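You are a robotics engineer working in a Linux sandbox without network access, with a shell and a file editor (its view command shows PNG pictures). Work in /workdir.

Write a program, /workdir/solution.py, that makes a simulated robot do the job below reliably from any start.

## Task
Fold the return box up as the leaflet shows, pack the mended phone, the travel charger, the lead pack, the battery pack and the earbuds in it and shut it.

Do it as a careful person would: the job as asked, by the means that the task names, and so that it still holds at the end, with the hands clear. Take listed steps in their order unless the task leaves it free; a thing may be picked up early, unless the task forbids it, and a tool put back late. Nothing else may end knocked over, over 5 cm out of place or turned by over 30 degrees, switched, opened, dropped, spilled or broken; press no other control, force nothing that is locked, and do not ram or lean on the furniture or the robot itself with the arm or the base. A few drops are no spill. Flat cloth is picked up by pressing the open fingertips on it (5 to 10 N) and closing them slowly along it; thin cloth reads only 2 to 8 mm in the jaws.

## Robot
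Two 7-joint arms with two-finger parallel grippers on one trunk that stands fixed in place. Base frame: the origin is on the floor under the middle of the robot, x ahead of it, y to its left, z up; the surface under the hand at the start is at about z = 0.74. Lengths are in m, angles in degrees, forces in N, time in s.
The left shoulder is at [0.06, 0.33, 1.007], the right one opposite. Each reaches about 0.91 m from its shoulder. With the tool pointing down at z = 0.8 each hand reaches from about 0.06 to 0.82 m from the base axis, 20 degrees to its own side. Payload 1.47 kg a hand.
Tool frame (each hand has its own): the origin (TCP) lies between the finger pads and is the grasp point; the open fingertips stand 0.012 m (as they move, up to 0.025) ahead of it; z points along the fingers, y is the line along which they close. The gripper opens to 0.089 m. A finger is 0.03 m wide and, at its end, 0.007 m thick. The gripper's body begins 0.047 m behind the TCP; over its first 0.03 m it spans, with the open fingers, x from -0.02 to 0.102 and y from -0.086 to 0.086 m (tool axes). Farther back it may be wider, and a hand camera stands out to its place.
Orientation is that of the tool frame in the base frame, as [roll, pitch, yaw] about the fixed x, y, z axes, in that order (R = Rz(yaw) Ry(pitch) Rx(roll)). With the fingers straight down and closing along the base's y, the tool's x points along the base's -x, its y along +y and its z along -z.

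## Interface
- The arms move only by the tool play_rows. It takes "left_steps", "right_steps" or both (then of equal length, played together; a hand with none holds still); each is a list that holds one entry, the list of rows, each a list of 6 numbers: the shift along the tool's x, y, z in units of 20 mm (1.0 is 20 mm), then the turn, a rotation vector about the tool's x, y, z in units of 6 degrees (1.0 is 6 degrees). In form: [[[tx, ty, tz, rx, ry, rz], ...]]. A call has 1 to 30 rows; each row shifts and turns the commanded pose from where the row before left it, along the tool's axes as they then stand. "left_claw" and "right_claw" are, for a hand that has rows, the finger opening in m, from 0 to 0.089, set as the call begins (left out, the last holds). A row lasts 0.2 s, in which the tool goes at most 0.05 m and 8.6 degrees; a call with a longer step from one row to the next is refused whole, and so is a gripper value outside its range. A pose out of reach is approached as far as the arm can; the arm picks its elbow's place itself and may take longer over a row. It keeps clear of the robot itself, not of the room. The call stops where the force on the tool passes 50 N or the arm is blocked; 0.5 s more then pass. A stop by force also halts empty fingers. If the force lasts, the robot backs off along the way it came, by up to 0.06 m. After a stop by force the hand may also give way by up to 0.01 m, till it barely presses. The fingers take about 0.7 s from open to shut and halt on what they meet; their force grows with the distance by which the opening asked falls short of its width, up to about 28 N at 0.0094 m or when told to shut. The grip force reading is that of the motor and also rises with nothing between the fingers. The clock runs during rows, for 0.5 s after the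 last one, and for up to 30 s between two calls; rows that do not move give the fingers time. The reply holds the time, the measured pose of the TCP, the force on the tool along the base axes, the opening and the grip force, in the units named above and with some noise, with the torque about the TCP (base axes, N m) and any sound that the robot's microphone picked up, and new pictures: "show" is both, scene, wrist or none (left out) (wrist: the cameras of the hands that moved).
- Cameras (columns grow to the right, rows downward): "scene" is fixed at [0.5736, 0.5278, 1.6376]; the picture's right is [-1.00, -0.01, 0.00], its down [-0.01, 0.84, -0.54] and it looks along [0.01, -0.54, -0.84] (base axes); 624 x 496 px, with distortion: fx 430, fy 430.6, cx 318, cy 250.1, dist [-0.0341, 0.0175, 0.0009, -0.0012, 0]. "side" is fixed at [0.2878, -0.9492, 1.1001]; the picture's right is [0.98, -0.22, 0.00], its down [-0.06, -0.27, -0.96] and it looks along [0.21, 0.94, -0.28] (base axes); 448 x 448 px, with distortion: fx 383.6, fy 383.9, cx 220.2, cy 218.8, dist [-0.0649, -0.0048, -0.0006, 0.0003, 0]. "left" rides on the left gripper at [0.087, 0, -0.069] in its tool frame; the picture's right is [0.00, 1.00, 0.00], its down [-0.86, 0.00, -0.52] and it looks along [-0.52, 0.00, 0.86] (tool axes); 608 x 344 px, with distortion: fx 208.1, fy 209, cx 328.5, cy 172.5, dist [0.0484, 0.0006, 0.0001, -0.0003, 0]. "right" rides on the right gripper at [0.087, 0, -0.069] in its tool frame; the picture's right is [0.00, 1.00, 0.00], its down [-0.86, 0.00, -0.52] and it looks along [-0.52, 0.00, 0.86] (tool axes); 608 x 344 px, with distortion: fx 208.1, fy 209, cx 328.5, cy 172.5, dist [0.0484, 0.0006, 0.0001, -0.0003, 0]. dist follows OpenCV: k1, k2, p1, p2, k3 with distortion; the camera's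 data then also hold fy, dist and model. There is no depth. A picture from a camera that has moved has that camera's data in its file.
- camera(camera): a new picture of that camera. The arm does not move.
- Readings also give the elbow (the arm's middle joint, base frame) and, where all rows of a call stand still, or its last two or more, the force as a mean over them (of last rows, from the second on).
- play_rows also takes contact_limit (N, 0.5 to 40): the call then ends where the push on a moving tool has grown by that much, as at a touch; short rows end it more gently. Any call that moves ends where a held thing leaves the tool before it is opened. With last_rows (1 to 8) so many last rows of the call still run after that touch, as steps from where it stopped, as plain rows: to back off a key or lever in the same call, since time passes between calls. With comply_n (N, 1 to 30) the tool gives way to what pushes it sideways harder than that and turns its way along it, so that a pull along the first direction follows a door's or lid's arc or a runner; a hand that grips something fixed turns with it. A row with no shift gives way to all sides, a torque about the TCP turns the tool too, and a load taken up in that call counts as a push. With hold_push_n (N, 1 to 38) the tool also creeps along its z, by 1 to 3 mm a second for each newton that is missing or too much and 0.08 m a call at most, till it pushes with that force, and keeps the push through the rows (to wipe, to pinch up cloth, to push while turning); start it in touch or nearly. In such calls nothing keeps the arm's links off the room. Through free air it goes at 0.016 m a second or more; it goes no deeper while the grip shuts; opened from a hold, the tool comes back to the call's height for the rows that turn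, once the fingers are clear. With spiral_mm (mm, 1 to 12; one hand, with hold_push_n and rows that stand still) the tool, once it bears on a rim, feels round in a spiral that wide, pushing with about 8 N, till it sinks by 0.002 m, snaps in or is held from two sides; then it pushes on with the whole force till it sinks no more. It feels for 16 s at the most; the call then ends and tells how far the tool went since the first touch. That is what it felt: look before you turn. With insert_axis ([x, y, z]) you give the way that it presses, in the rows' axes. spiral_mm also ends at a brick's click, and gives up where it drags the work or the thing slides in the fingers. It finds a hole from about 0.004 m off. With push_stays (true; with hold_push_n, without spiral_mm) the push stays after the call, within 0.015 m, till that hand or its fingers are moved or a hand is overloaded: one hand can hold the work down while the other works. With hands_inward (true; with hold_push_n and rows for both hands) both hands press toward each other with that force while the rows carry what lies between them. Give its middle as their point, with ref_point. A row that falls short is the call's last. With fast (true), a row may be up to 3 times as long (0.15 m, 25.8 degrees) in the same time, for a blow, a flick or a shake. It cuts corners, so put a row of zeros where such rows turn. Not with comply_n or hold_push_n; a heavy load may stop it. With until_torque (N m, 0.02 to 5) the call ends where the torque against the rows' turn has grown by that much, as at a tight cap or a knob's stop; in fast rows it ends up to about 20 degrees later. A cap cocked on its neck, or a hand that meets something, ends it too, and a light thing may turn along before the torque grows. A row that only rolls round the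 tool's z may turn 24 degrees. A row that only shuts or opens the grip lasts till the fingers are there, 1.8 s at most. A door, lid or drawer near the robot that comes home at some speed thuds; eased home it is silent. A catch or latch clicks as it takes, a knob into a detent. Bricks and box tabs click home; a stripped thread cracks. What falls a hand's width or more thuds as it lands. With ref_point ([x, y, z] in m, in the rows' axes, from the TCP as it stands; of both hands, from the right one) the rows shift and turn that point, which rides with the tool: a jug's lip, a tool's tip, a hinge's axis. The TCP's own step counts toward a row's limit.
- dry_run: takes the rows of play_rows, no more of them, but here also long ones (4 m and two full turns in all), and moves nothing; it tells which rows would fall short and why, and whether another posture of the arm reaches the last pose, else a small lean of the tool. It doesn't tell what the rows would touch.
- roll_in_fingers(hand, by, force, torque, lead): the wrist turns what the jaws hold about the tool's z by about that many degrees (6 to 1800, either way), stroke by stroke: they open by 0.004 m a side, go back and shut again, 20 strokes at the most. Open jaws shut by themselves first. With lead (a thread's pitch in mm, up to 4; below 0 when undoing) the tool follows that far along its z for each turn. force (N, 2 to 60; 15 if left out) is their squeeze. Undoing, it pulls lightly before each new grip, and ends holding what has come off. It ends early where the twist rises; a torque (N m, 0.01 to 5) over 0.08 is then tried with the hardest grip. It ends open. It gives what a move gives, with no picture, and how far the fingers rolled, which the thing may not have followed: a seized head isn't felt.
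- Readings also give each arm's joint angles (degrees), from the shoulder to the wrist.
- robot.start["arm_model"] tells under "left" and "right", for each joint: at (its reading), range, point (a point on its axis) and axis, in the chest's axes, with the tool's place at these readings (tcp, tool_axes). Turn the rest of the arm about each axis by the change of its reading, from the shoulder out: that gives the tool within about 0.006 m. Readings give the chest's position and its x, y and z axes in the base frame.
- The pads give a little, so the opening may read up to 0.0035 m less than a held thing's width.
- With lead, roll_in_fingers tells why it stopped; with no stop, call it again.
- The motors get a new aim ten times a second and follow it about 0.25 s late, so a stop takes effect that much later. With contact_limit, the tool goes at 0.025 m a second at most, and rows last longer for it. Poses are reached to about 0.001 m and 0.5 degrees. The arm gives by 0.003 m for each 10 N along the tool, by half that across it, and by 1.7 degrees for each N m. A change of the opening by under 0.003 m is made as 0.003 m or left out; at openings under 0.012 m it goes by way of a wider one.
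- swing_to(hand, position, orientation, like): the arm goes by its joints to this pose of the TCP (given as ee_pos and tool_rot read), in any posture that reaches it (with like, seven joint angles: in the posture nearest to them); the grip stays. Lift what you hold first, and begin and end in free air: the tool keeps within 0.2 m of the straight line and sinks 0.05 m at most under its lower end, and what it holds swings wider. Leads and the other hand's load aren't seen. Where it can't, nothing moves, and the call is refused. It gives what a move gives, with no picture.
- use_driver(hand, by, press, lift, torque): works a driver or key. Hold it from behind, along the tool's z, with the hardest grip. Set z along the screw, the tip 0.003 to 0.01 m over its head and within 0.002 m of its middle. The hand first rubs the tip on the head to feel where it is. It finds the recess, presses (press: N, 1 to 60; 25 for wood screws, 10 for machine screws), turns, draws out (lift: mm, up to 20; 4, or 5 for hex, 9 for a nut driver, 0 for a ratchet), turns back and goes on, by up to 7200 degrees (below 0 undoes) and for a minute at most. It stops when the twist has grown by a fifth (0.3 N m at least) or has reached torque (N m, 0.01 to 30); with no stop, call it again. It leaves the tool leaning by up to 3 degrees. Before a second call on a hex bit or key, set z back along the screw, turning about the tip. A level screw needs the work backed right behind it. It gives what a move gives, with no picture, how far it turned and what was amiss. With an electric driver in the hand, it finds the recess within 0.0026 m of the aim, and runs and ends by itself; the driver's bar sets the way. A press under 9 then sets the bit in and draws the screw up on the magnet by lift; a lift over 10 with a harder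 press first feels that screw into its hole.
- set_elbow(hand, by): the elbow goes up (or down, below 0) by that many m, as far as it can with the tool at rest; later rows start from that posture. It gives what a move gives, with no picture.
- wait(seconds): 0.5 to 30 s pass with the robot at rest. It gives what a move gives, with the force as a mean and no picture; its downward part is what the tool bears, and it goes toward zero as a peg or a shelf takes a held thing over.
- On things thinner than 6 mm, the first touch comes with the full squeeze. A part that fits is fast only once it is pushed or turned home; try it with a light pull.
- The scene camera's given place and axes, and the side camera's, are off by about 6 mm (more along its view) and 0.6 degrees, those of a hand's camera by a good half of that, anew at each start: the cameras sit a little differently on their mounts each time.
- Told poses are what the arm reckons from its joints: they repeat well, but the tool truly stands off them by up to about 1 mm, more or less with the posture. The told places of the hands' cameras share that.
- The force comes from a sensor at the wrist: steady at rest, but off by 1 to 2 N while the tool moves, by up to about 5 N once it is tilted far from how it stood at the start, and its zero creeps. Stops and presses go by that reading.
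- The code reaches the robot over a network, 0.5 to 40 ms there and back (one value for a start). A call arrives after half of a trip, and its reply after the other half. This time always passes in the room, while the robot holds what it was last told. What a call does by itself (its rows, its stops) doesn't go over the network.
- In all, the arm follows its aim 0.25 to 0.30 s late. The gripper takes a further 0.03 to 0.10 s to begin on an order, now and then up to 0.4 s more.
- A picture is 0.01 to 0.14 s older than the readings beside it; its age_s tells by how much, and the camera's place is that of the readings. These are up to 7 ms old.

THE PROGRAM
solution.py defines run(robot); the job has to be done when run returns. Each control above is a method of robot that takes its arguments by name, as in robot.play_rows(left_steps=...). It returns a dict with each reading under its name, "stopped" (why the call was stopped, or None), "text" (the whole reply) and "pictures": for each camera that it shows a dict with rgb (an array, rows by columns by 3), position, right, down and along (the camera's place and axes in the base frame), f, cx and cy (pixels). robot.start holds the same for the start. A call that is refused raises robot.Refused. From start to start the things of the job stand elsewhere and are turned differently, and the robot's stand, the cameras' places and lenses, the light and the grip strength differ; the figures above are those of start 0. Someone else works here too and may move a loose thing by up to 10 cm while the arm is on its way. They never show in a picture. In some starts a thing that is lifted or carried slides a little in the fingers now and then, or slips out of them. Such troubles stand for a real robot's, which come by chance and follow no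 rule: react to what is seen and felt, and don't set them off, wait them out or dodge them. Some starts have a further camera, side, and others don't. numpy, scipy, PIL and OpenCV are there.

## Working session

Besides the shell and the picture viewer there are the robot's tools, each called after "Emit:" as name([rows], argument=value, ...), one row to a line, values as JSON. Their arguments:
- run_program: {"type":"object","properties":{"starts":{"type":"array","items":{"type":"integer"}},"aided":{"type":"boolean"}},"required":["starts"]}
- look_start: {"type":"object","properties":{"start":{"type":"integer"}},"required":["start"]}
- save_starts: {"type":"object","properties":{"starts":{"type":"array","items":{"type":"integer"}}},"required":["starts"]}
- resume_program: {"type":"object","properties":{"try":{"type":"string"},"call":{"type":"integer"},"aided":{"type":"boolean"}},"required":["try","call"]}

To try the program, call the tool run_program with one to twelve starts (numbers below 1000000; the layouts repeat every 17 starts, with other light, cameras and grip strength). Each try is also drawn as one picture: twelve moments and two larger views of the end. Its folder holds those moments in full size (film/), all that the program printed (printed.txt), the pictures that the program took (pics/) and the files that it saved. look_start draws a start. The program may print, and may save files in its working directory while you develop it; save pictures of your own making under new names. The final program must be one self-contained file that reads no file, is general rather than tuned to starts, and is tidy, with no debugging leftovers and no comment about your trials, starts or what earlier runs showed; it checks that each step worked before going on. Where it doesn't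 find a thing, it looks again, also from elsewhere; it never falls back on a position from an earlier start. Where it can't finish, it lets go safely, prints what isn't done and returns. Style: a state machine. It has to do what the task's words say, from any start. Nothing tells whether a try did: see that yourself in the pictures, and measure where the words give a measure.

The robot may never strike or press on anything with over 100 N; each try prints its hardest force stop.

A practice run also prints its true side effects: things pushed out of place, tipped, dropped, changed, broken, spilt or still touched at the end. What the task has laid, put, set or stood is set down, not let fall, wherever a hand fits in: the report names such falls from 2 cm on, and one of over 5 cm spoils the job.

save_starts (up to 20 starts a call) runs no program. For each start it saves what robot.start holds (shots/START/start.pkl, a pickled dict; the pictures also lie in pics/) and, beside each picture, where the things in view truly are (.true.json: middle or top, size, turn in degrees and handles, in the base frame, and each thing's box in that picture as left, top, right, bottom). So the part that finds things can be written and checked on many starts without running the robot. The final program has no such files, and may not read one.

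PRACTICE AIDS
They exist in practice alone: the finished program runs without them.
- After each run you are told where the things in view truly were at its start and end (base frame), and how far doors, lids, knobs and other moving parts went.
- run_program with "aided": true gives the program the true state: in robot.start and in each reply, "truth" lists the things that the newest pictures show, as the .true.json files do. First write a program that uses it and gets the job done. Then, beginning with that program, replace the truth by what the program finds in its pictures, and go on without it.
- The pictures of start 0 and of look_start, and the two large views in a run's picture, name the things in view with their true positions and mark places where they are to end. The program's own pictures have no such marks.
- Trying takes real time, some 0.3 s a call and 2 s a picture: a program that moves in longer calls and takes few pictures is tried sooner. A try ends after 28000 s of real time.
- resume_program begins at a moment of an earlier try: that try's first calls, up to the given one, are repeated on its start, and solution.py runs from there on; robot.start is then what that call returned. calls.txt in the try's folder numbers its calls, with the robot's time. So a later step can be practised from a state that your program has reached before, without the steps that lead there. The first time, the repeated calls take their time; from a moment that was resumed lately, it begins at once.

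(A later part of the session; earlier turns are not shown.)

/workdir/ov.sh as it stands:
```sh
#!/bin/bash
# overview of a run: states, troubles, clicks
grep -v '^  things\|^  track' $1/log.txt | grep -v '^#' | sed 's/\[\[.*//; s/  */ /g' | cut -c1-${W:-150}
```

Emit:
run_program(starts=[106,107,108,109,110,111], aided=true)

```text
start 106: the program ran to its end; ended at 571 s after 311 calls; force stops 0; side effects: none; picture: runs/053_start106/film.png
truly, at the start (base frame, m): return box middle [0.527, -0.004, 0.741], turned -100.0 degrees; mended phone middle [0.358, 0.249, 0.748], turned -172.0 degrees; return box inside top [0.529, -0.004, 0.743], turned -100.0 degrees; travel charger middle [0.483, 0.274, 0.751], turned 145.0 degrees; lead pack middle [0.342, -0.242, 0.75], turned 78.0 degrees; battery pack middle [0.353, -0.144, 0.748], turned -74.0 degrees; earbuds middle [0.473, -0.319, 0.751], turned 159.0 degrees; return box right side middle [0.503, -0.137, 0.741], turned to 0.0 degrees (shut 90.0, open 0.0); return box right front ear middle [0.417, -0.121, 0.741], turned to -0.0 degrees (shut 90.0, open 0.0); return box right back ear middle [0.587, -0.152, 0.741], turned to 0.0 degrees (shut 90.0, open 0.0); return box left front ear middle [0.465, 0.144, 0.741], turned to -0.0 degrees (shut 90.0, open 0.0); return box left side middle [0.551, 0.129, 0.741], turned to 0.0 degrees (shut 90.0, open 0.0); return box right lid wing middle [0.671, -0.156, 0.741], turned to 0.0 degrees (shut 90.0, open 0.0); return box wall top middle [0.417, 0.016, 0.741], turned to -0.0 degrees (shut 90.0, open 0.0); return box inner wall middle [0.391, 0.021, 0.741], turned to -0.0 degrees (shut 90.0, open 0.0); return box front wall middle [0.444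, 0.011, 0.741], turned to -0.0 degrees (shut 90.0, open 0.0)
truly, at the end (base frame, m): return box middle [0.447, 0.081, 0.741], turned -77.0 degrees; mended phone middle [0.477, 0.087, 0.751], turned -167.0 degrees; return box inside top [0.449, 0.081, 0.743], turned -77.0 degrees; travel charger middle [0.419, 0.11, 0.754], turned 102.0 degrees; lead pack middle [0.469, 0.004, 0.753], turned 13.0 degrees; battery pack middle [0.43, 0.158, 0.751], turned -166.0 degrees; earbuds middle [0.432, 0.048, 0.754], turned 102.0 degrees; return box left lid wing middle [0.428, 0.186, 0.771], turned to 90.1 degrees (shut 90.0, open 0.0); return box left side middle [0.423, 0.19, 0.765], turned to 89.3 degrees (shut 90.0, open 0.0); return box left back ear middle [0.486, 0.177, 0.765], turned to 89.4 degrees (shut 90.0, open 0.0); return box left front ear middle [0.372, 0.149, 0.765], turned to 89.6 degrees (shut 90.0, open 0.0); power bank lid middle [0.44, 0.425, 0.751], turned -90.0 degrees; power bank sleeve middle [0.53, 0.425, 0.781], turned -90.0 degrees; shallow cell frame middle [0.353, 0.425, 0.746], turned -90.0 degrees; return box lid middle [0.454, 0.082, 0.788], turned to 92.8 degrees (shut 90.0, open 0.0); return box wall top middle [0.39, 0.068, 0.788], turned to 90.7 degrees (shut 90.0, open 0.0)
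truly, parts that move: return box right side turns from 90 (shut) to 0 (open) degrees: 0 at the start, 0 to 146 on the way, 89.3 at the end; return box right front ear turns from 90 (shut) to 0 (open) degrees: -0 at the start, -27.7 to 151.4 on the way, 89.6 at the end; return box right back ear turns from 90 (shut) to 0 (open) degrees: 0 at the start, -27.6 to 144.1 on the way, 89.4 at the end; return box left front ear turns from 90 (shut) to 0 (open) degrees: -0 at the start, -27.9 to 148.2 on the way, 89.6 at the end; return box left side turns from 90 (shut) to 0 (open) degrees: 0 at the start, 0 to 146.6 on the way, 89.3 at the end; return box right lid wing turns from 90 (shut) to 0 (open) degrees: 0 at the start, 0 to 157 on the way, 93.2 at the end; return box wall top turns from 90 (shut) to 0 (open) degrees: -0 at the start, -0 to 98.4 on the way, 90.7 at the end; return box inner wall turns from 90 (shut) to 0 (open) degrees: -0 at the start, -0 to 108.9 on the way, 88.5 at the end

start 107: the program ran to its end; ended at 827 s after 490 calls; force stops 0; side effects: none; picture: runs/053_start107/film.png
truly, at the start (base frame, m): return box middle [0.533, 0.039, 0.741], turned -98.0 degrees; mended phone middle [0.56, 0.284, 0.748], turned -178.0 degrees; return box inside top [0.534, 0.038, 0.743], turned -98.0 degrees; travel charger middle [0.813, 0.24, 0.751], turned 29.0 degrees; lead pack middle [0.488, -0.175, 0.75], turned -106.0 degrees; battery pack middle [0.517, -0.275, 0.748], turned 12.0 degrees; earbuds middle [0.615, -0.278, 0.751], turned -72.0 degrees; return box left front ear middle [0.465, 0.185, 0.741], turned to -0.0 degrees (shut 90.0, open 0.0); return box left side middle [0.552, 0.172, 0.741], turned to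 0.0 degrees (shut 90.0, open 0.0); return box left back ear middle [0.635, 0.16, 0.741], turned to 0.0 degrees (shut 90.0, open 0.0); return box front wall middle [0.448, 0.051, 0.741], turned to -0.0 degrees (shut 90.0, open 0.0); return box wall top middle [0.422, 0.054, 0.741], turned to -0.0 degrees (shut 90.0, open 0.0); return box inner wall middle [0.395, 0.058, 0.741], turned to -0.0 degrees (shut 90.0, open 0.0); return box right front ear middle [0.427, -0.083, 0.741], turned to -0.0 degrees (shut 90.0, open 0.0); shallow cell frame middle [0.503, 0.475, 0.746], turned -90.0 degrees; return box back wall middle [0.617, 0.027, 0.741], turned to -0.0 degrees (shut 90.0, open 0.0)
truly, at the end (base frame, m): return box middle [0.316, 0.152, 0.073], turned -112.0 degrees; mended phone middle [0.51, 0.187, 0.748], turned 21.0 degrees; travel charger middle [0.813, 0.24, 0.751], turned 29.0 degrees; lead pack middle [0.481, -0.38, 0.75], turned -106.0 degrees; battery pack middle [0.517, -0.275, 0.748], turned 12.0 degrees; earbuds middle [0.615, -0.278, 0.751], turned -72.0 degrees; shallow cell frame middle [0.503, 0.475, 0.746], turned -90.0 degrees; power bank lid middle [0.59, 0.475, 0.751], turned -90.0 degrees; power bank sleeve middle [0.689, 0.493, 0.781], turned -83.0 degrees; blue contact plate middle [0.5, 0.625, 0.752], turned -90.0 degrees; red contact plate middle [0.588, 0.625, 0.756], turned -90.0 degrees; plate rest middle [0.588, 0.625, 0.745], turned -90.0 degrees
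truly, parts that move: return box left front ear turns from 90 (shut) to 0 (open) degrees: -0 at the start, -27.7 to 147.7 on the way, 89.6 at the end; return box left side turns from 90 (shut) to 0 (open) degrees: 0 at the start, 0 to 146 on the way, 89.2 at the end; return box left back ear turns from 90 (shut) to 0 (open) degrees: 0 at the start, -27.7 to 142.7 on the way, 83.9 at the end; return box front wall turns from 90 (shut) to 0 (open) degrees: -0 at the start, -0.1 to 91.1 on the way, 89.4 at the end; return box wall top turns from 90 (shut) to 0 (open) degrees: -0 at the start, -1 to 95.3 on the way, 89.9 at the end; return box inner wall turns from 90 (shut) to 0 (open) degrees: -0 at the start, -1.7 to 109.3 on the way, 89.2 at the end; return box right front ear turns from 90 (shut) to 0 (open) degrees: -0 at the start, -27.9 to 150.4 on the way, 89.6 at the end; return box back wall turns from 90 (shut) to 0 (open) degrees: -0 at the start, -0.4 to 34.6 on the way, 32.4 at the end
LOOK (packing): the box is not in sight
LOOK (packing): the box is not in sight
LOOK (packing): the box is not in sight
LOOK (packing): the box is not in sight
LOOK (packing): the box is not in sight
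LOOK (packing): the box is not in sight
LOOK (packing): the box is not in sight
LOOK (packing): the box is not in sight
LOOK (packing): the box is not in sight
LOOK (packing): the box is not in sight
LOOK (packing): the box is not in sight
LOOK (packing): the box is not in sight
LOOK (packing): the box is not in sight
LOOK (packing): the box is not in sight
LOOK (packing): the box is not in sight
LOOK (packing): the box is not in sight
LOOK (packing): the box is not in sight
Not done: packing, keeping the lid raised, shutting the lid

start 108: the program ran to its end; ended at 696 s after 446 calls; force stops 0; side effects: none; picture: runs/053_start108/film.png
truly, at the start (base frame, m): return box middle [0.506, -0.004, 0.741], turned -81.0 degrees; mended phone middle [0.641, 0.231, 0.748], turned 93.0 degrees; return box inside top [0.508, -0.004, 0.743], turned -81.0 degrees; travel charger middle [0.473, 0.28, 0.751], turned -98.0 degrees; lead pack middle [0.447, -0.226, 0.75], turned 107.0 degrees; battery pack middle [0.618, -0.249, 0.748], turned -139.0 degrees; earbuds middle [0.469, -0.313, 0.751], turned -166.0 degrees; return box left front ear middle [0.398, 0.115, 0.741], turned to -0.0 degrees (shut 90.0, open 0.0); return box left side middle [0.484, 0.129, 0.741], turned to 0.0 degrees (shut 90.0, open 0.0); return box right front ear middle [0.442, -0.151, 0.741], turned to -0.0 degrees (shut 90.0, open 0.0); return box left back ear middle [0.567, 0.143, 0.741], turned to 0.0 degrees (shut 90.0, open 0.0); return box right side middle [0.528, -0.137, 0.741], turned to 0.0 degrees (shut 90.0, open 0.0); return box front wall middle [0.422, -0.018, 0.741], turned to -0.0 degrees (shut 90.0, open 0.0); return box wall top middle [0.395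, -0.022, 0.741], turned to -0.0 degrees (shut 90.0, open 0.0); return box inner wall middle [0.369, -0.026, 0.741], turned to -0.0 degrees (shut 90.0, open 0.0); return box right back ear middle [0.611, -0.123, 0.741], turned to 0.0 degrees (shut 90.0, open 0.0)
truly, at the end (base frame, m): return box middle [0.153, -0.462, 0.065], turned 122.0 degrees; mended phone middle [0.467, 0.021, 0.748], turned 16.0 degrees; travel charger middle [0.473, 0.28, 0.751], turned -98.0 degrees; lead pack middle [0.502, -0.398, 0.75], turned 106.0 degrees; battery pack middle [0.618, -0.249, 0.748], turned -139.0 degrees; earbuds middle [0.469, -0.313, 0.751], turned -166.0 degrees; shallow cell frame middle [0.453, 0.425, 0.746], turned -90.0 degrees; power bank lid middle [0.54, 0.425, 0.751], turned -90.0 degrees; power bank sleeve middle [0.63, 0.425, 0.781], turned -90.0 degrees; blue contact plate middle [0.45, 0.575, 0.752], turned -90.0 degrees; red contact plate middle [0.538, 0.575, 0.756], turned -90.0 degrees; plate rest middle [0.538, 0.575, 0.745], turned -90.0 degrees; return box leaflet middle [0.779, -0.397, 0.873], turned -88.0 degrees; charger board middle [0.626, 0.575, 0.754], turned -90.0 degrees
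truly, parts that move: return box left front ear turns from 90 (shut) to 0 (open) degrees: -0 at the start, -27.9 to 149.2 on the way, 89.6 at the end; return box left side turns from 90 (shut) to 0 (open) degrees: 0 at the start, 0 to 146.6 on the way, 89.3 at the end; return box right front ear turns from 90 (shut) to 0 (open) degrees: -0 at the start, -27.9 to 148.9 on the way, 89.6 at the end; return box left back ear turns from 90 (shut) to 0 (open) degrees: 0 at the start, -27.9 to 142.3 on the way, 83.8 at the end; return box right side turns from 90 (shut) to 0 (open) degrees: 0 at the start, 0 to 146.5 on the way, 89.3 at the end; return box front wall turns from 90 (shut) to 0 (open) degrees: -0 at the start, -0.1 to 91 on the way, 89.4 at the end; return box wall top turns from 90 (shut) to 0 (open) degrees: -0 at the start, -0.1 to 97.7 on the way, 90.5 at the end; return box inner wall turns from 90 (shut) to 0 (open) degrees: -0 at the start, -0 to 109.3 on the way, 88.6 at the end
LOOK (packing): the box is not in sight
LOOK (packing): the box is not in sight
LOOK (packing): the box is not in sight
LOOK (packing): the box is not in sight
LOOK (packing): the box is not in sight
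LOOK (packing): the box is not in sight
LOOK (packing): the box is not in sight
LOOK (packing): the box is not in sight
LOOK (packing): the box is not in sight
LOOK (packing): the box is not in sight
LOOK (packing): the box is not in sight
LOOK (packing): the box is not in sight
LOOK (packing): the box is not in sight
LOOK (packing): the box is not in sight
LOOK (packing): the box is not in sight
LOOK (packing): the box is not in sight
LOOK (packing): the box is not in sight
Not done: packing, keeping the lid raised, shutting the lid

start 109: the program ran to its end; ended at 650 s after 370 calls; force stops 0; side effects: none; picture: runs/053_start109/film.png
truly, at the start (base frame, m): return box middle [0.498, 0.029, 0.741], turned -71.0 degrees; mended phone middle [0.498, 0.342, 0.748], turned -1.0 degrees; return box inside top [0.499, 0.03, 0.743], turned -71.0 degrees; travel charger middle [0.575, 0.285, 0.751], turned -83.0 degrees; lead pack middle [0.411, -0.248, 0.75], turned 18.0 degrees; battery pack middle [0.499, -0.206, 0.748], turned 160.0 degrees; earbuds middle [0.599, -0.152, 0.751], turned -2.0 degrees; return box leaflet middle [0.737, -0.305, 0.873], turned -90.0 degrees; return box right front ear middle [0.46, -0.127, 0.741], turned to -0.0 degrees (shut 90.0, open 0.0); return box right side middle [0.542, -0.098, 0.741], turned to 0.0 degrees (shut 90.0, open 0.0); return box left back ear middle [0.534, 0.184, 0.741], turned to 0.0 degrees (shut 90.0, open 0.0); return box left side middle [0.453, 0.157, 0.741], turned to 0.0 degrees (shut 90.0, open 0.0); return box left lid wing middle [0.616, 0.202, 0.741], turned to 0.0 degrees (shut 90.0, open 0.0); return box right back ear middle [0.622, -0.07, 0.741], turned to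 0.0 degrees (shut 90.0, open 0.0); return box left front ear middle [0.371, 0.128, 0.741], turned to -0.0 degrees (shut 90.0, open 0.0); return box back wall middle [0.578, 0.057, 0.741], turned to -0.0 degrees (shut 90.0, open 0.0)
truly, at the end (base frame, m): return box middle [0.439, 0.083, 0.741], turned -84.0 degrees; mended phone middle [0.474, 0.087, 0.751], turned 6.0 degrees; return box inside top [0.44, 0.083, 0.743], turned -84.0 degrees; travel charger middle [0.419, 0.115, 0.754], turned -84.0 degrees; lead pack middle [0.455, 0.007, 0.753], turned -174.0 degrees; battery pack middle [0.437, 0.163, 0.751], turned 6.0 degrees; earbuds middle [0.427, 0.053, 0.754], turned 96.0 degrees; return box left lid wing middle [0.432, 0.19, 0.771], turned to 89.7 degrees (shut 90.0, open 0.0); return box left side middle [0.427, 0.194, 0.765], turned to 89.3 degrees (shut 90.0, open 0.0); return box left front ear middle [0.372, 0.159, 0.765], turned to 89.6 degrees (shut 90.0, open 0.0); return box left back ear middle [0.488, 0.174, 0.765], turned to 89.4 degrees (shut 90.0, open 0.0); return box lid middle [0.446, 0.084, 0.788], turned to 92.8 degrees (shut 90.0, open 0.0); return box wall top middle [0.38, 0.077, 0.788], turned to 90.7 degrees (shut 90.0, open 0.0); return box lid flap middle [0.389, 0.078, 0.769], turned to 86.7 degrees (shut 90.0, open 0.0); return box inner wall middle [0.384, 0.077, 0.765], turned to 88.4 degrees (shut 90.0, open 0.0); return box front wall middle [0.377, 0.077, 0.765], turned to 89.4 degrees (shut 90.0, open 0.0)
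truly, parts that move: return box right front ear turns from 90 (shut) to 0 (open) degrees: -0 at the start, -29.5 to 148.8 on the way, 89.6 at the end; return box right side turns from 90 (shut) to 0 (open) degrees: 0 at the start, 0 to 147 on the way, 89.3 at the end; return box left back ear turns from 90 (shut) to 0 (open) degrees: 0 at the start, -27.9 to 141.8 on the way, 89.4 at the end; return box left side turns from 90 (shut) to 0 (open) degrees: 0 at the start, 0 to 146.7 on the way, 89.3 at the end; return box left lid wing turns from 90 (shut) to 0 (open) degrees: 0 at the start, 0 to 159.2 on the way, 89.7 at the end; return box right back ear turns from 90 (shut) to 0 (open) degrees: 0 at the start, -29.4 to 141.1 on the way, 89.4 at the end; return box left front ear turns from 90 (shut) to 0 (open) degrees: -0 at the start, -27.9 to 150 on the way, 89.6 at the end; return box back wall turns from 90 (shut) to 0 (open) degrees: -0 at the start, -0.2 to 90.5 on the way, 87.3 at the end
FRONT_WALL (front wall): something lies beside the panel
FRONT_WALL (front wall): something lies beside the panel

start 110: the program ran to its end; ended at 788 s after 467 calls; force stops 2, the hardest at 50 N; side effects: pb lid was pushed out of place; pb sleeve was pushed out of place; pb top frame was pushed out of place; picture: runs/053_start110/film.png
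truly, at the start (base frame, m): return box middle [0.393, 0.117, 0.741], turned -79.0 degrees; mended phone middle [0.594, 0.314, 0.748], turned -158.0 degrees; return box inside top [0.395, 0.117, 0.743], turned -79.0 degrees; travel charger middle [0.453, 0.411, 0.751], turned -110.0 degrees; lead pack middle [0.419, -0.117, 0.75], turned 152.0 degrees; battery pack middle [0.408, -0.297, 0.748], turned 31.0 degrees; earbuds middle [0.468, -0.188, 0.751], turned -9.0 degrees; return box left side middle [0.367, 0.249, 0.741], turned to 0.0 degrees (shut 90.0, open 0.0); return box right back ear middle [0.502, 0.001, 0.741], turned to 0.0 degrees (shut 90.0, open 0.0); return box left back ear middle [0.45, 0.265, 0.741], turned to 0.0 degrees (shut 90.0, open 0.0); return box right side middle [0.419, -0.016, 0.741], turned to 0.0 degrees (shut 90.0, open 0.0); return box right lid wing middle [0.582, 0.027, 0.741], turned to 0.0 degrees (shut 90.0, open 0.0); return box leaflet middle [0.637, -0.305, 0.873], turned -90.0 degrees; return box back wall middle [0.477, 0.133, 0.741], turned to -0.0 degrees (shut 90.0, open 0.0); return box left front ear middle [0.281, 0.233, 0.741], turned to -0.0 degrees (shut 90.0, open 0.0); return box left lid wing middle [0.534, 0.271, 0.741], turned to 0.0 degrees (shut 90.0, open 0.0)
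truly, at the end (base frame, m): return box middle [0.455, 0.346, 0.741], turned -122.0 degrees; mended phone middle [0.56, 0.466, 0.76], turned -149.0 degrees; return box inside top [0.457, 0.345, 0.743], turned -122.0 degrees; travel charger middle [0.502, 0.49, 0.751], turned -123.0 degrees; lead pack middle [0.426, -0.139, 0.75], turned 166.0 degrees; battery pack middle [0.408, -0.297, 0.748], turned 31.0 degrees; earbuds middle [0.468, -0.188, 0.751], turned -9.0 degrees; return box wall top middle [0.406, 0.377, 0.788], turned to 91.7 degrees (shut 90.0, open 0.0); return box right front ear middle [0.362, 0.307, 0.765], turned to 89.6 degrees (shut 90.0, open 0.0); return box right side middle [0.396, 0.251, 0.765], turned to 89.4 degrees (shut 90.0, open 0.0); return box inner wall middle [0.409, 0.375, 0.765], turned to 87.4 degrees (shut 90.0, open 0.0); return box front wall middle [0.403, 0.379, 0.765], turned to 89.4 degrees (shut 90.0, open 0.0); return box right back ear middle [0.463, 0.24, 0.765], turned to 78.9 degrees (shut 90.0, open 0.0); return box right lid wing middle [0.524, 0.177, 0.794], turned to 93.9 degrees (shut 90.0, open 0.0); return box left front ear middle [0.45, 0.446, 0.764], turned to 89.6 degrees (shut 90.0, open 0.0); return box back wall middle [0.527, 0.3, 0.744], turned to 5.8 degrees (shut 90.0, open 0.0)
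truly, parts that move: return box left side turns from 90 (shut) to 0 (open) degrees: 0 at the start, 0 to 148.5 on the way, 91.4 at the end; return box right back ear turns from 90 (shut) to 0 (open) degrees: 0 at the start, -32.9 to 138.3 on the way, 78.9 at the end; return box left back ear turns from 90 (shut) to 0 (open) degrees: 0 at the start, -35.9 to 140.8 on the way, 80.6 at the end; return box right side turns from 90 (shut) to 0 (open) degrees: 0 at the start, 0 to 147.8 on the way, 89.4 at the end; return box right lid wing turns from 90 (shut) to 0 (open) degrees: 0 at the start, 0 to 157.6 on the way, 93.9 at the end; return box back wall turns from 90 (shut) to 0 (open) degrees: -0 at the start, -0.6 to 7.7 on the way, 5.8 at the end; return box left front ear turns from 90 (shut) to 0 (open) degrees: -0 at the start, -36 to 141 on the way, 89.6 at the end; return box left lid wing turns from 90 (shut) to 0 (open) degrees: 0 at the start, -0.1 to 157.7 on the way, 89.7 at the end
FRONT_WALL (front wall): the arm was held up: stopped in row 3 (left hand): the force on the tool passed its limit at 50 N (the readings are from after the stop); the commanded pose is now the measured one
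PARK (left wing): the load left the fingers
PACK (packing): the load left the fingers
PACK (packing): something is in the way of the load
LOOK (packing): the box is not in sight
LOOK (packing): the box is not in sight
LOOK (packing): the box is not in sight
LOOK (packing): the box is not in sight
LOOK (packing): the box is not in sight
LOOK (packing): the box is not in sight
LOOK (packing): the box is not in sight
LOOK (packing): the box is not in sight
LOOK (packing): the box is not in sight
LOOK (packing): the box is not in sight
LOOK (packing): the box is not in sight
LOOK (packing): the box is not in sight
LOOK (packing): the box is not in sight
Not done: packing, keeping the lid raised, shutting the lid

start 111: the program ran to its end; ended at 780 s after 595 calls; force stops 0; side effects: none; picture: runs/053_start111/film.png
truly, at the start (base frame, m): return box middle [0.444, -0.004, 0.741], turned -65.0 degrees; mended phone middle [0.42, 0.29, 0.748], turned -161.0 degrees; return box inside top [0.446, -0.003, 0.743], turned -65.0 degrees; travel charger middle [0.582, 0.245, 0.751], turned -179.0 degrees; lead pack middle [0.342, -0.342, 0.75], turned -113.0 degrees; battery pack middle [0.36, -0.237, 0.748], turned -23.0 degrees; earbuds middle [0.48, -0.288, 0.751], turned 113.0 degrees; return box right front ear middle [0.423, -0.163, 0.741], turned to -0.0 degrees (shut 90.0, open 0.0); return box left back ear middle [0.463, 0.154, 0.741], turned to 0.0 degrees (shut 90.0, open 0.0); return box left side middle [0.386, 0.118, 0.741], turned to 0.0 degrees (shut 90.0, open 0.0); return box left lid wing middle [0.542, 0.181, 0.741], turned to 0.0 degrees (shut 90.0, open 0.0); return box right side middle [0.502, -0.126, 0.741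], turned to 0.0 degrees (shut 90.0, open 0.0); return box back wall middle [0.521, 0.033, 0.741], turned to -0.0 degrees (shut 90.0, open 0.0); return box left front ear middle [0.307, 0.08, 0.741], turned to -0.0 degrees (shut 90.0, open 0.0); return box lid middle [0.593, 0.067, 0.741], turned to -0.0 degrees (shut 90.0, open 0.0); return box wall top middle [0.343, -0.052, 0.741], turned to -0.0 degrees (shut 90.0, open 0.0)
truly, at the end (base frame, m): return box middle [0.388, 0.023, 0.741], turned -85.0 degrees; mended phone middle [0.418, 0.028, 0.751], turned -175.0 degrees; return box inside top [0.39, 0.023, 0.743], turned -85.0 degrees; travel charger middle [0.363, 0.055, 0.754], turned -85.0 degrees; lead pack middle [0.342, -0.342, 0.75], turned -113.0 degrees; battery pack middle [0.36, -0.237, 0.748], turned -23.0 degrees; earbuds middle [0.373, -0.006, 0.754], turned -84.0 degrees; return box left lid wing middle [0.517, 0.143, 0.806], turned to 89.6 degrees (shut 90.0, open 0.0); power bank lid middle [0.44, 0.425, 0.751], turned -90.0 degrees; power bank sleeve middle [0.53, 0.425, 0.781], turned -90.0 degrees; shallow cell frame middle [0.353, 0.425, 0.746], turned -90.0 degrees; return box left side middle [0.378, 0.134, 0.765], turned to 89.3 degrees (shut 90.0, open 0.0); return box left back ear middle [0.442, 0.114, 0.765], turned to 80.2 degrees (shut 90.0, open 0.0); return box right side middle [0.399, -0.088, 0.765], turned to 89.3 degrees (shut 90.0, open 0.0); return box left front ear middle [0.322, 0.1, 0.765], turned to 89.6 degrees (shut 90.0, open 0.0); return box leaflet middle [0.665, -0.395, 0.873], turned -94.0 degrees
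truly, parts that move: return box right front ear turns from 90 (shut) to 0 (open) degrees: -0 at the start, -27.9 to 147.1 on the way, 89.6 at the end; return box left back ear turns from 90 (shut) to 0 (open) degrees: 0 at the start, -41.9 to 139.7 on the way, 80.2 at the end; return box left side turns from 90 (shut) to 0 (open) degrees: 0 at the start, 0 to 149.9 on the way, 89.3 at the end; return box left lid wing turns from 90 (shut) to 0 (open) degrees: 0 at the start, 0 to 158.3 on the way, 89.6 at the end; return box right side turns from 90 (shut) to 0 (open) degrees: 0 at the start, 0 to 146.6 on the way, 89.3 at the end; return box back wall turns from 90 (shut) to 0 (open) degrees: -0 at the start, -0.4 to 16.4 on the way, 14.9 at the end; return box left front ear turns from 90 (shut) to 0 (open) degrees: -0 at the start, -42 to 150.3 on the way, 89.6 at the end; return box lid turns from 90 (shut) to 0 (open) degrees: -0 at the start, -0.1 to 60.7 on the way, 26.7 at the end
PACK (packing): the lead pack is not where it was
PACK (packing): the lead pack is not in sight
PACK (packing): the lead pack is not in sight
PACK (packing): the lead pack is not in sight
PACK (packing): the lead pack is not in sight
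PACK (packing): the lead pack is not in sight
PACK (packing): the lead pack is not in sight
PACK (packing): the lead pack is not in sight
PACK (packing): the lead pack is not in sight
PACK (packing): the lead pack is not in sight
PACK (packing): the lead pack is not in sight
PACK (packing): the lead pack is not in sight
PACK (packing): the lead pack is not in sight
PACK (packing): the lead pack is not in sight
PACK (packing): the lead pack is not in sight
PACK (packing): the lead pack is not in sight
PACK (packing): the lead pack is not in sight
Not done: packing, keeping the lid raised, shutting the lid
```

```bash
cd /workdir && cat seg.sh f.sh sl.sh; ./ov.sh runs/053_start107 | head -60; ./ov.sh runs/053_start108 | head -50
```

```text
#!/bin/bash
# seg.sh RUN STATE_PATTERN [n]: the n-th stretch of the log that begins with that STATE line
awk -v pat="^STATE $2" -v n=${3:-1} '$0~pat{k++; if(k==n){p=1; print substr($0,1,70); next}} /^STATE/{if(p){print substr($0,1,70); exit}} p' $1/log.txt | sed 's/ [a-z_]*:[0-9]* / /; s/ [LR]BE[0-9-]*//g; s/-0,/0,/g; s/-0)/0)/g' | cut -c1-${W:-170}
#!/bin/bash
# drop the formed walls' angles from a log
sed 's/ [LR]FE[0-9]*//g; s/ [LR]S[0-9]*//g; s/ [FIW][WT][0-9]*//g; s/ B(.*//; s/stopped in row.*measured one/LEFT-TOOL/'
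#!/bin/bash
# compact log: sl.sh RUN [from] [to]
sed -n "${2:-1},${3:-999}p" $1/log.txt | sed 's/ [a-z_]*:[0-9]* / /; s/ [LR]BE[0-9-]*//g; s/\[\[.*//; s/-0,/0,/g; s/-0)/0)/g' | cut -c1-${W:-170}
 locate left side err [-0.8 -0.9 0. ] {} 
STATE PARK left side call 21 26s [532.1 38.2 -8. ] -> [532.1 38.2 -8. ] 
 plan mended phone 9 left 44 [-87.8 -0. -0. ] [620. 340. 2.2]
 placed mended phone [ 45.5 308.3 -169. ] 308.7 11 tilt 0
 locate left side err [-0.8 -0.8 0. ] {} 
STATE SIDE left side call 37 50s [532.1 38.3 -8. ] 
 locate left side err [-0.5 0.5 -0.1] {} 
STATE PARK right side call 64 114s [531.6 38.6 -8.1] -> [531.6 38.6 -8.1] 
 plan lead pack 6 right 68 [-16.1 -0. -0. ] [ 480. -380. 73.9]
 placed lead pack [ 7.7 -421. -98. ] 341.1 82 tilt 0
 locate right side err [-0.4 0.4 -0.1] {} 
STATE SIDE right side call 80 137s [531.7 38.5 -8.1] 
 locate right side err [ 0.1 -0.7 -0.1] {} 
STATE FRONT_WALL front wall call 108 204s [531. 38.3 -8.1] 
 locate front wall err [-0.5 -0.1 0.2] {} 
STATE SLIDE left wing call 155 272s [533.5 36. -8.8] -> [525. 40. -4.] 
 locate left wing err [-0.4 0.2 0.4] {} 
STATE FOLD left wing call 165 287s [524.6 39.2 -3.6] 
 locate left wing err [-0.7 0.2 0.2] {} 
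STATE FOLD right wing call 187 330s [525.3 40.3 -3.8] 
 locate right wing err [-0.4 0.2 -0.3] {} 
STATE PARK flap call 209 374s [525.6 38.3 -3.3] -> [485. 180. 20.] 
 plan mended phone 69 left 44 [-87.2 1.4 -28. ] [780. 400. -3.3]
 placed mended phone [ 235.7 374.8 -180. ] 427.6 0 tilt 0
 locate flap err [-0.6 0.1 -0.2] {} 
STATE SLIDE flap call 225 401s [525.4 38.1 -3.2] -> [485. 180. 20.] 
 locate flap err [-1. -0.2 0.1] {} 
STATE FOLD flap call 235 419s [486.1 179.5 20.1] 
 locate flap err [ 0.3 -0.2 0. ] {} 
STATE RAISE_LID raising the lid call 255 448s [486.4 179.9 20. ] 
 locate raising the lid err [-0.1 0.4 0.7] {} 
STATE PACK packing call 268 475s [483.8 176.3 20.7] 
 plan mended phone 46 left 44 [-93.2 -1.5 -28. ] [ 511.8 186.9 -159.3]
 placed mended phone [178.5 110.7 31. ] 185.2 31 tilt 0
 locate packing err [153. 97.3 31.7] {} FAILED
 locate packing err [153.2 96.3 31.7] {} FAILED
PRINT LOOK (packing): the box is not in sight
 locate packing err [151.7 98. 32.7] {} FAILED
 locate packing err [151.7 98. 32.7] {} FAILED
PRINT LOOK (packing): the box is not in sight
 locate packing err [151.9 97. 32.7] {} FAILED
 locate packing err [150.2 99.7 33.7] {} FAILED
PRINT LOOK (packing): the box is not in sight
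 locate packing err [150.2 99.7 33.7] {} FAILED
 locate packing err [150.4 98.7 33.7] {} FAILED
PRINT LOOK (packing): the box is not in sight
 locate packing err [150.4 98.7 33.7] {} FAILED
 locate packing err [151.4 98.9 33.7] {} FAILED
PRINT LOOK (packing): the box is not in sight
 locate packing err [151.4 98.9 33.7] {} FAILED
 locate packing err [151.4 98.9 33.7] {} FAILED
PRINT LOOK (packing): the box is not in sight
 locate packing err [151.4 98.9 33.7] {} FAILED
 locate packing err [149.6 101.5 34.7] {} FAILED
PRINT LOOK (packing): the box is not in sight
 locate packing err [149.6 101.5 34.7] {} FAILED
 locate packing err [149.6 101.5 34.7] {} FAILED
PRINT LOOK (packing): the box is not in sight
 locate packing err [149.6 101.5 34.7] {} FAILED
 locate packing err [149.6 101.5 34.7] {} FAILED
 locate left side err [-0.8 0.2 0.3] {} 
STATE SIDE left side call 21 25s [505.2 -3.9 9.3] 
 locate left side err [-0.4 0.8 0.3] {} 
STATE PARK right side call 51 93s [504.5 -4.3 9.3] -> [504.5 -4.3 9.3] 
 plan lead pack 6 right 68 [16.4 -0. -0. ] [ 500. -400. 106.4]
 placed lead pack [ -64.4 -387.7 97. ] 315.0 83 tilt 0
 locate right side err [-0.5 0.6 0.4] {} 
STATE SIDE right side call 67 115s [504.4 -4.5 9.4] 
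 locate right side err [-0.2 -0.2 -0.5] {} 
STATE FRONT_WALL front wall call 94 177s [503.8 -4.2 9.5] 
 locate front wall err [-0.7 -0.1 -0.3] {} 
STATE FOLD left wing call 141 244s [509.3 -3.2 7.7] 
 locate left wing err [-0.3 -0.3 0.2] {} 
STATE SLIDE right wing call 162 287s [509.7 -1.3 7.2] -> [441. 20. 16.] 
 locate right wing err [-0.2 0.6 -0. ] {} 
STATE FOLD right wing call 172 303s [440.6 20.5 16. ] 
 locate right wing err [-0.8 -0.2 0.2] {} 
STATE FOLD flap call 194 345s [441.2 19.6 16.2] 
 locate flap err [-1. -0.1 0.2] {} 
STATE RAISE_LID raising the lid call 214 377s [440.1 19.6 16.2] 
 locate raising the lid err [-0.2 0.3 -0.4] {} 
STATE PACK packing call 227 402s [437.7 17.2 15.6] 
 plan mended phone 8 left 44 [ 3.1 -0. -0. ] [466.6 25.3 15.6]
 placed mended phone [235.8 171.5 -7. ] 267.9 7 tilt 0
 locate packing err [495.4 255.5 -16.4] {} FAILED
 locate packing err [495.4 255.5 -16.4] {} FAILED
PRINT LOOK (packing): the box is not in sight
 locate packing err [495.4 255.5 -16.4] {} FAILED
 locate packing err [495.4 255.5 -16.4] {} FAILED
PRINT LOOK (packing): the box is not in sight
 locate packing err [495.4 255.5 -16.4] {} FAILED
 locate packing err [495.4 255.5 -16.4] {} FAILED
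PRINT LOOK (packing): the box is not in sight
 locate packing err [495.4 255.5 -16.4] {} FAILED
 locate packing err [495.4 255.5 -16.4] {} FAILED
PRINT LOOK (packing): the box is not in sight
 locate packing err [495.4 255.5 -16.4] {} FAILED
 locate packing err [495.4 255.5 -16.4] {} FAILED
PRINT LOOK (packing): the box is not in sight
 locate packing err [495.4 255.5 -16.4] {} FAILED
 locate packing err [495.4 255.5 -16.4] {} FAILED
PRINT LOOK (packing): the box is not in sight
 locate packing err [495.4 255.5 -16.4] {} FAILED
 locate packing err [495.4 255.5 -16.4] {} FAILED
PRINT LOOK (packing): the box is not in sight
 locate packing err [495.4 255.5 -16.4] {} FAILED
 locate packing err [495.4 255.5 -16.4] {} FAILED
PRINT LOOK (packing): the box is not in sight
 locate packing err [495.4 255.5 -16.4] {} FAILED
 locate packing err [495.4 255.5 -16.4] {} FAILED
```

```bash
cd /workdir && ./seg.sh runs/053_start108 RAISE_LID | ./f.sh; W=220 ./seg.sh runs/053_start108 PACK | head -24;  W=220 ./seg.sh runs/053_start107 PACK | head -24
```

```text
STATE RAISE_LID raising the lid call 214 377s [440.1  19.6  16.2]   [[
#215 381s L(168,107,56.3) F(0,0,0) w30.0 R(-57,-45,57.0) F(0,0,1) | LLW94
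#216 383s R(-56,-45,49.6) F(-1,0,15) | LLW94
#217 384s L(168,106,7.3) F(0,0,0) w30.0 | LLW94 LF55
#218 386s L(168,107,7.5) F(0,0,0) w2.9 | LLW90 LF55
#219 390s L(70,109,108.7) F(2,3,0) w2.9 | LLW89 L6
#220 393s L(70,108,108.6) F(2,3,0) w2.9 R(-56,-46,49.5) F(-2,-1,16) | LLW89 L6
#221 395s L(138,107,77.3) F(1,1,0) w3.2 | LLW90 L1 LF55
#222 396s L(138,107,77.3) F(0,0,0) w30.0 | LLW90 L1 LF55
#223 399s L(100,130,169.9) F(0,0,0) w30.0 | LLW90 BW35
#224 400s L(100,131,170.0) F(0,0,0) w30.0 R(-59,-46,92.0) F(0,0,0) | LLW90 BW33
#225 402s L(50,119,190.0) F(0,0,0) R(51,-120,190.5) F(-1,0,0) | LLW90 RLW93 LF55
  locate raising the lid err [-0.2  0.3 -0.4] {} 
  things {'mend': '2,0', 'trav': '2,1', 'earb': '4,1', 'batt': '2,0', 'lead': '5,0'}
STATE PACK packing call 227 402s [437.7  17.2  15.6]   [[25, -16, 6, 1
STATE PACK packing call 227 402s [437.7  17.2  15.6]   [[25, -16, 6, 1
  plan mended phone 8 left 44 [ 3.1 -0.  -0. ] [466.6  25.3  15.6]
#228 404s L(52,122,190.0) F(0,0,0) R(55,-118,190.4) F(0,0,0) | LFE90 LS89 RFE90 RS89 LLW90 RLW93 LF55 B(438,17,16)
#229 406s R(-121,-295,219.6) F(0,0,0) | LFE90 LS89 WT90 IW89 LLW90 BW33 L1 LF55 B(438,17,16)
#230 409s L(252,152,66.4) F(0,0,0) w60.1 | LS89 LLW90 BW33 L1 LF55 B(438,17,16)
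#232 410s L(249,152,29.0) F(0,0,0) w60.1 | LS89 LLW90 BW33 L1 LF55 B(438,17,16)
#233 411s L(250,152,7.0) F(0,0,0) w60.1 | LS89 LLW90 BW33 L1 LF55 B(438,17,16)
#234 413s L(250,152,4.4) F(0,0,0) w43.9 | LS89 LLW90 BW33 L1 LF55 B(438,17,16)
#235 418s L(29,0,62.3) F(0,0,-1) w43.9 | RFE90 WT90 LLW90 BW32 RLW93 L1 LF56 B(348,-197,57)
#236 419s L(30,0,33.7) F(0,1,-1) w43.9 | RFE90 RS89 FW89 WT90 LLW90 BW32 RLW93 L1 LF56 B(347,-216,60)
#237 420s L(30,0,5.6) F(0,0,0) w43.9 | RFE90 FW89 WT90 IW89 LLW90 BW31 RLW93 L1 LF55 B(346,-225,61)
#238 422s L(29,0,6.3) F(0,0,0) w49.1 | RFE90 FW89 WT90 IW89 LLW90 BW31 RLW93 L1 LF55 B(347,-226,62)
#239 423s L(29,0,80.8) F(0,0,0) w49.1 | RFE90 RS89 LLW90 BW31 RLW93 L1 LF55 B(317,-229,23)
  placed mended phone [235.8 171.5  -7. ] 267.9 7 tilt 0
#240 424s L(30,0,102.0) F(0,0,0) w49.1 R(-122,-296,219.7) F(0,0,0) heard: thud |  B(149,-464,32)
#241 427s L(50,120,189.2) F(0,0,0) R(50,-119,190.1) F(0,0,-1) |  B(153,-462,32)
  locate packing err [495.4 255.5 -16.4] {} FAILED
#244 431s L(40,282,220.9) F(0,0,0) R(-122,-297,219.2) F(0,0,0) |  B(153,-462,32)
#247 433s L(111,128,209.4) F(0,0,0) R(20,-200,209.7) F(-1,0,-1) |  B(153,-462,32)
  locate packing err [495.4 255.5 -16.4] {} FAILED
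PRINT LOOK (packing): the box is not in sight
#250 439s L(111,128,209.4) F(0,0,0) |  B(153,-462,32)
#251 440s R(19,-200,209.7) F(-1,0,-1) |  B(153,-462,32)
#252 441s L(111,128,209.4) F(0,0,0) R(19,-200,209.7) F(-1,0,-1) |  B(153,-462,32)
STATE PACK packing call 268 475s [483.8 176.3  20.7]   [[18, -19, -12,
  plan mended phone 46 left 44 [-93.2  -1.5 -28. ] [ 511.8  186.9 -159.3]
#269 477s L(55,121,190.2) F(0,0,0) R(52,-118,190.1) F(0,-1,1) | LS89 RFE90 RS89 LLW90 RLW92 L4 LF45 B(484,176,20)
#270 480s R(-247,-416,220.1) F(0,-1,1) | LFE90 LS89 WT90 IW89 BW33 LLW90 L4 LF45 B(484,176,20)
#271 486s L(355,105,65.1) F(1,0,0) w60.1 | BW32 LLW90 RLW92 L4 LF45 B(484,176,20)
#273 487s L(355,105,29.4) F(1,0,0) w60.1 | BW32 LLW90 L4 LF45 B(484,176,20)
#274 488s L(355,105,13.0) F(0,0,0) w60.5 | BW32 LLW90 L4 LF45 B(484,176,20)
#275 491s L(356,106,10.4) F(0,0,0) w44.0 | BW32 LLW90 L4 LF45 B(484,176,20)
#276 498s L(26,25,67.1) F(0,0,0) w44.0 heard: thud |  B(315,109,-10)
#277 500s L(30,0,68.9) F(0,0,-1) w44.0 |  B(315,109,-10)
#278 501s L(30,1,40.1) F(0,0,-1) w44.0 |  B(315,109,-10)
#279 502s L(29,0,12.5) F(0,0,-1) w44.0 |  B(315,109,-10)
#280 504s L(30,1,13.4) F(0,0,0) w49.3 |  B(315,109,-10)
#281 505s L(29,1,82.0) F(0,0,0) w49.3 |  B(315,109,-10)
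  placed mended phone [178.5 110.7  31. ] 185.2 31 tilt 0
#282 506s L(30,1,101.3) F(0,0,0) w49.3 R(-247,-416,220.1) F(0,-1,0) |  B(315,110,-10)
#283 509s L(50,120,190.6) F(0,0,0) R(51,-121,189.3) F(0,-1,1) |  B(315,110,-11)
  locate packing err [153.   97.3  31.7] {} FAILED
#286 514s L(-35,144,219.7) F(0,0,0) R(-247,-416,219.2) F(0,0,1) |  B(315,111,-11)
#289 516s L(23,-15,210.2) F(0,0,0) R(-97,-333,210.4) F(0,-1,0) |  B(315,111,-11)
  locate packing err [153.2  96.3  31.7] {} FAILED
PRINT LOOK (packing): the box is not in sight
#292 522s L(23,-15,210.2) F(0,0,0) |  B(315,111,-11)
#293 523s R(-98,-334,210.4) F(0,-1,0) |  B(315,111,-11)
```

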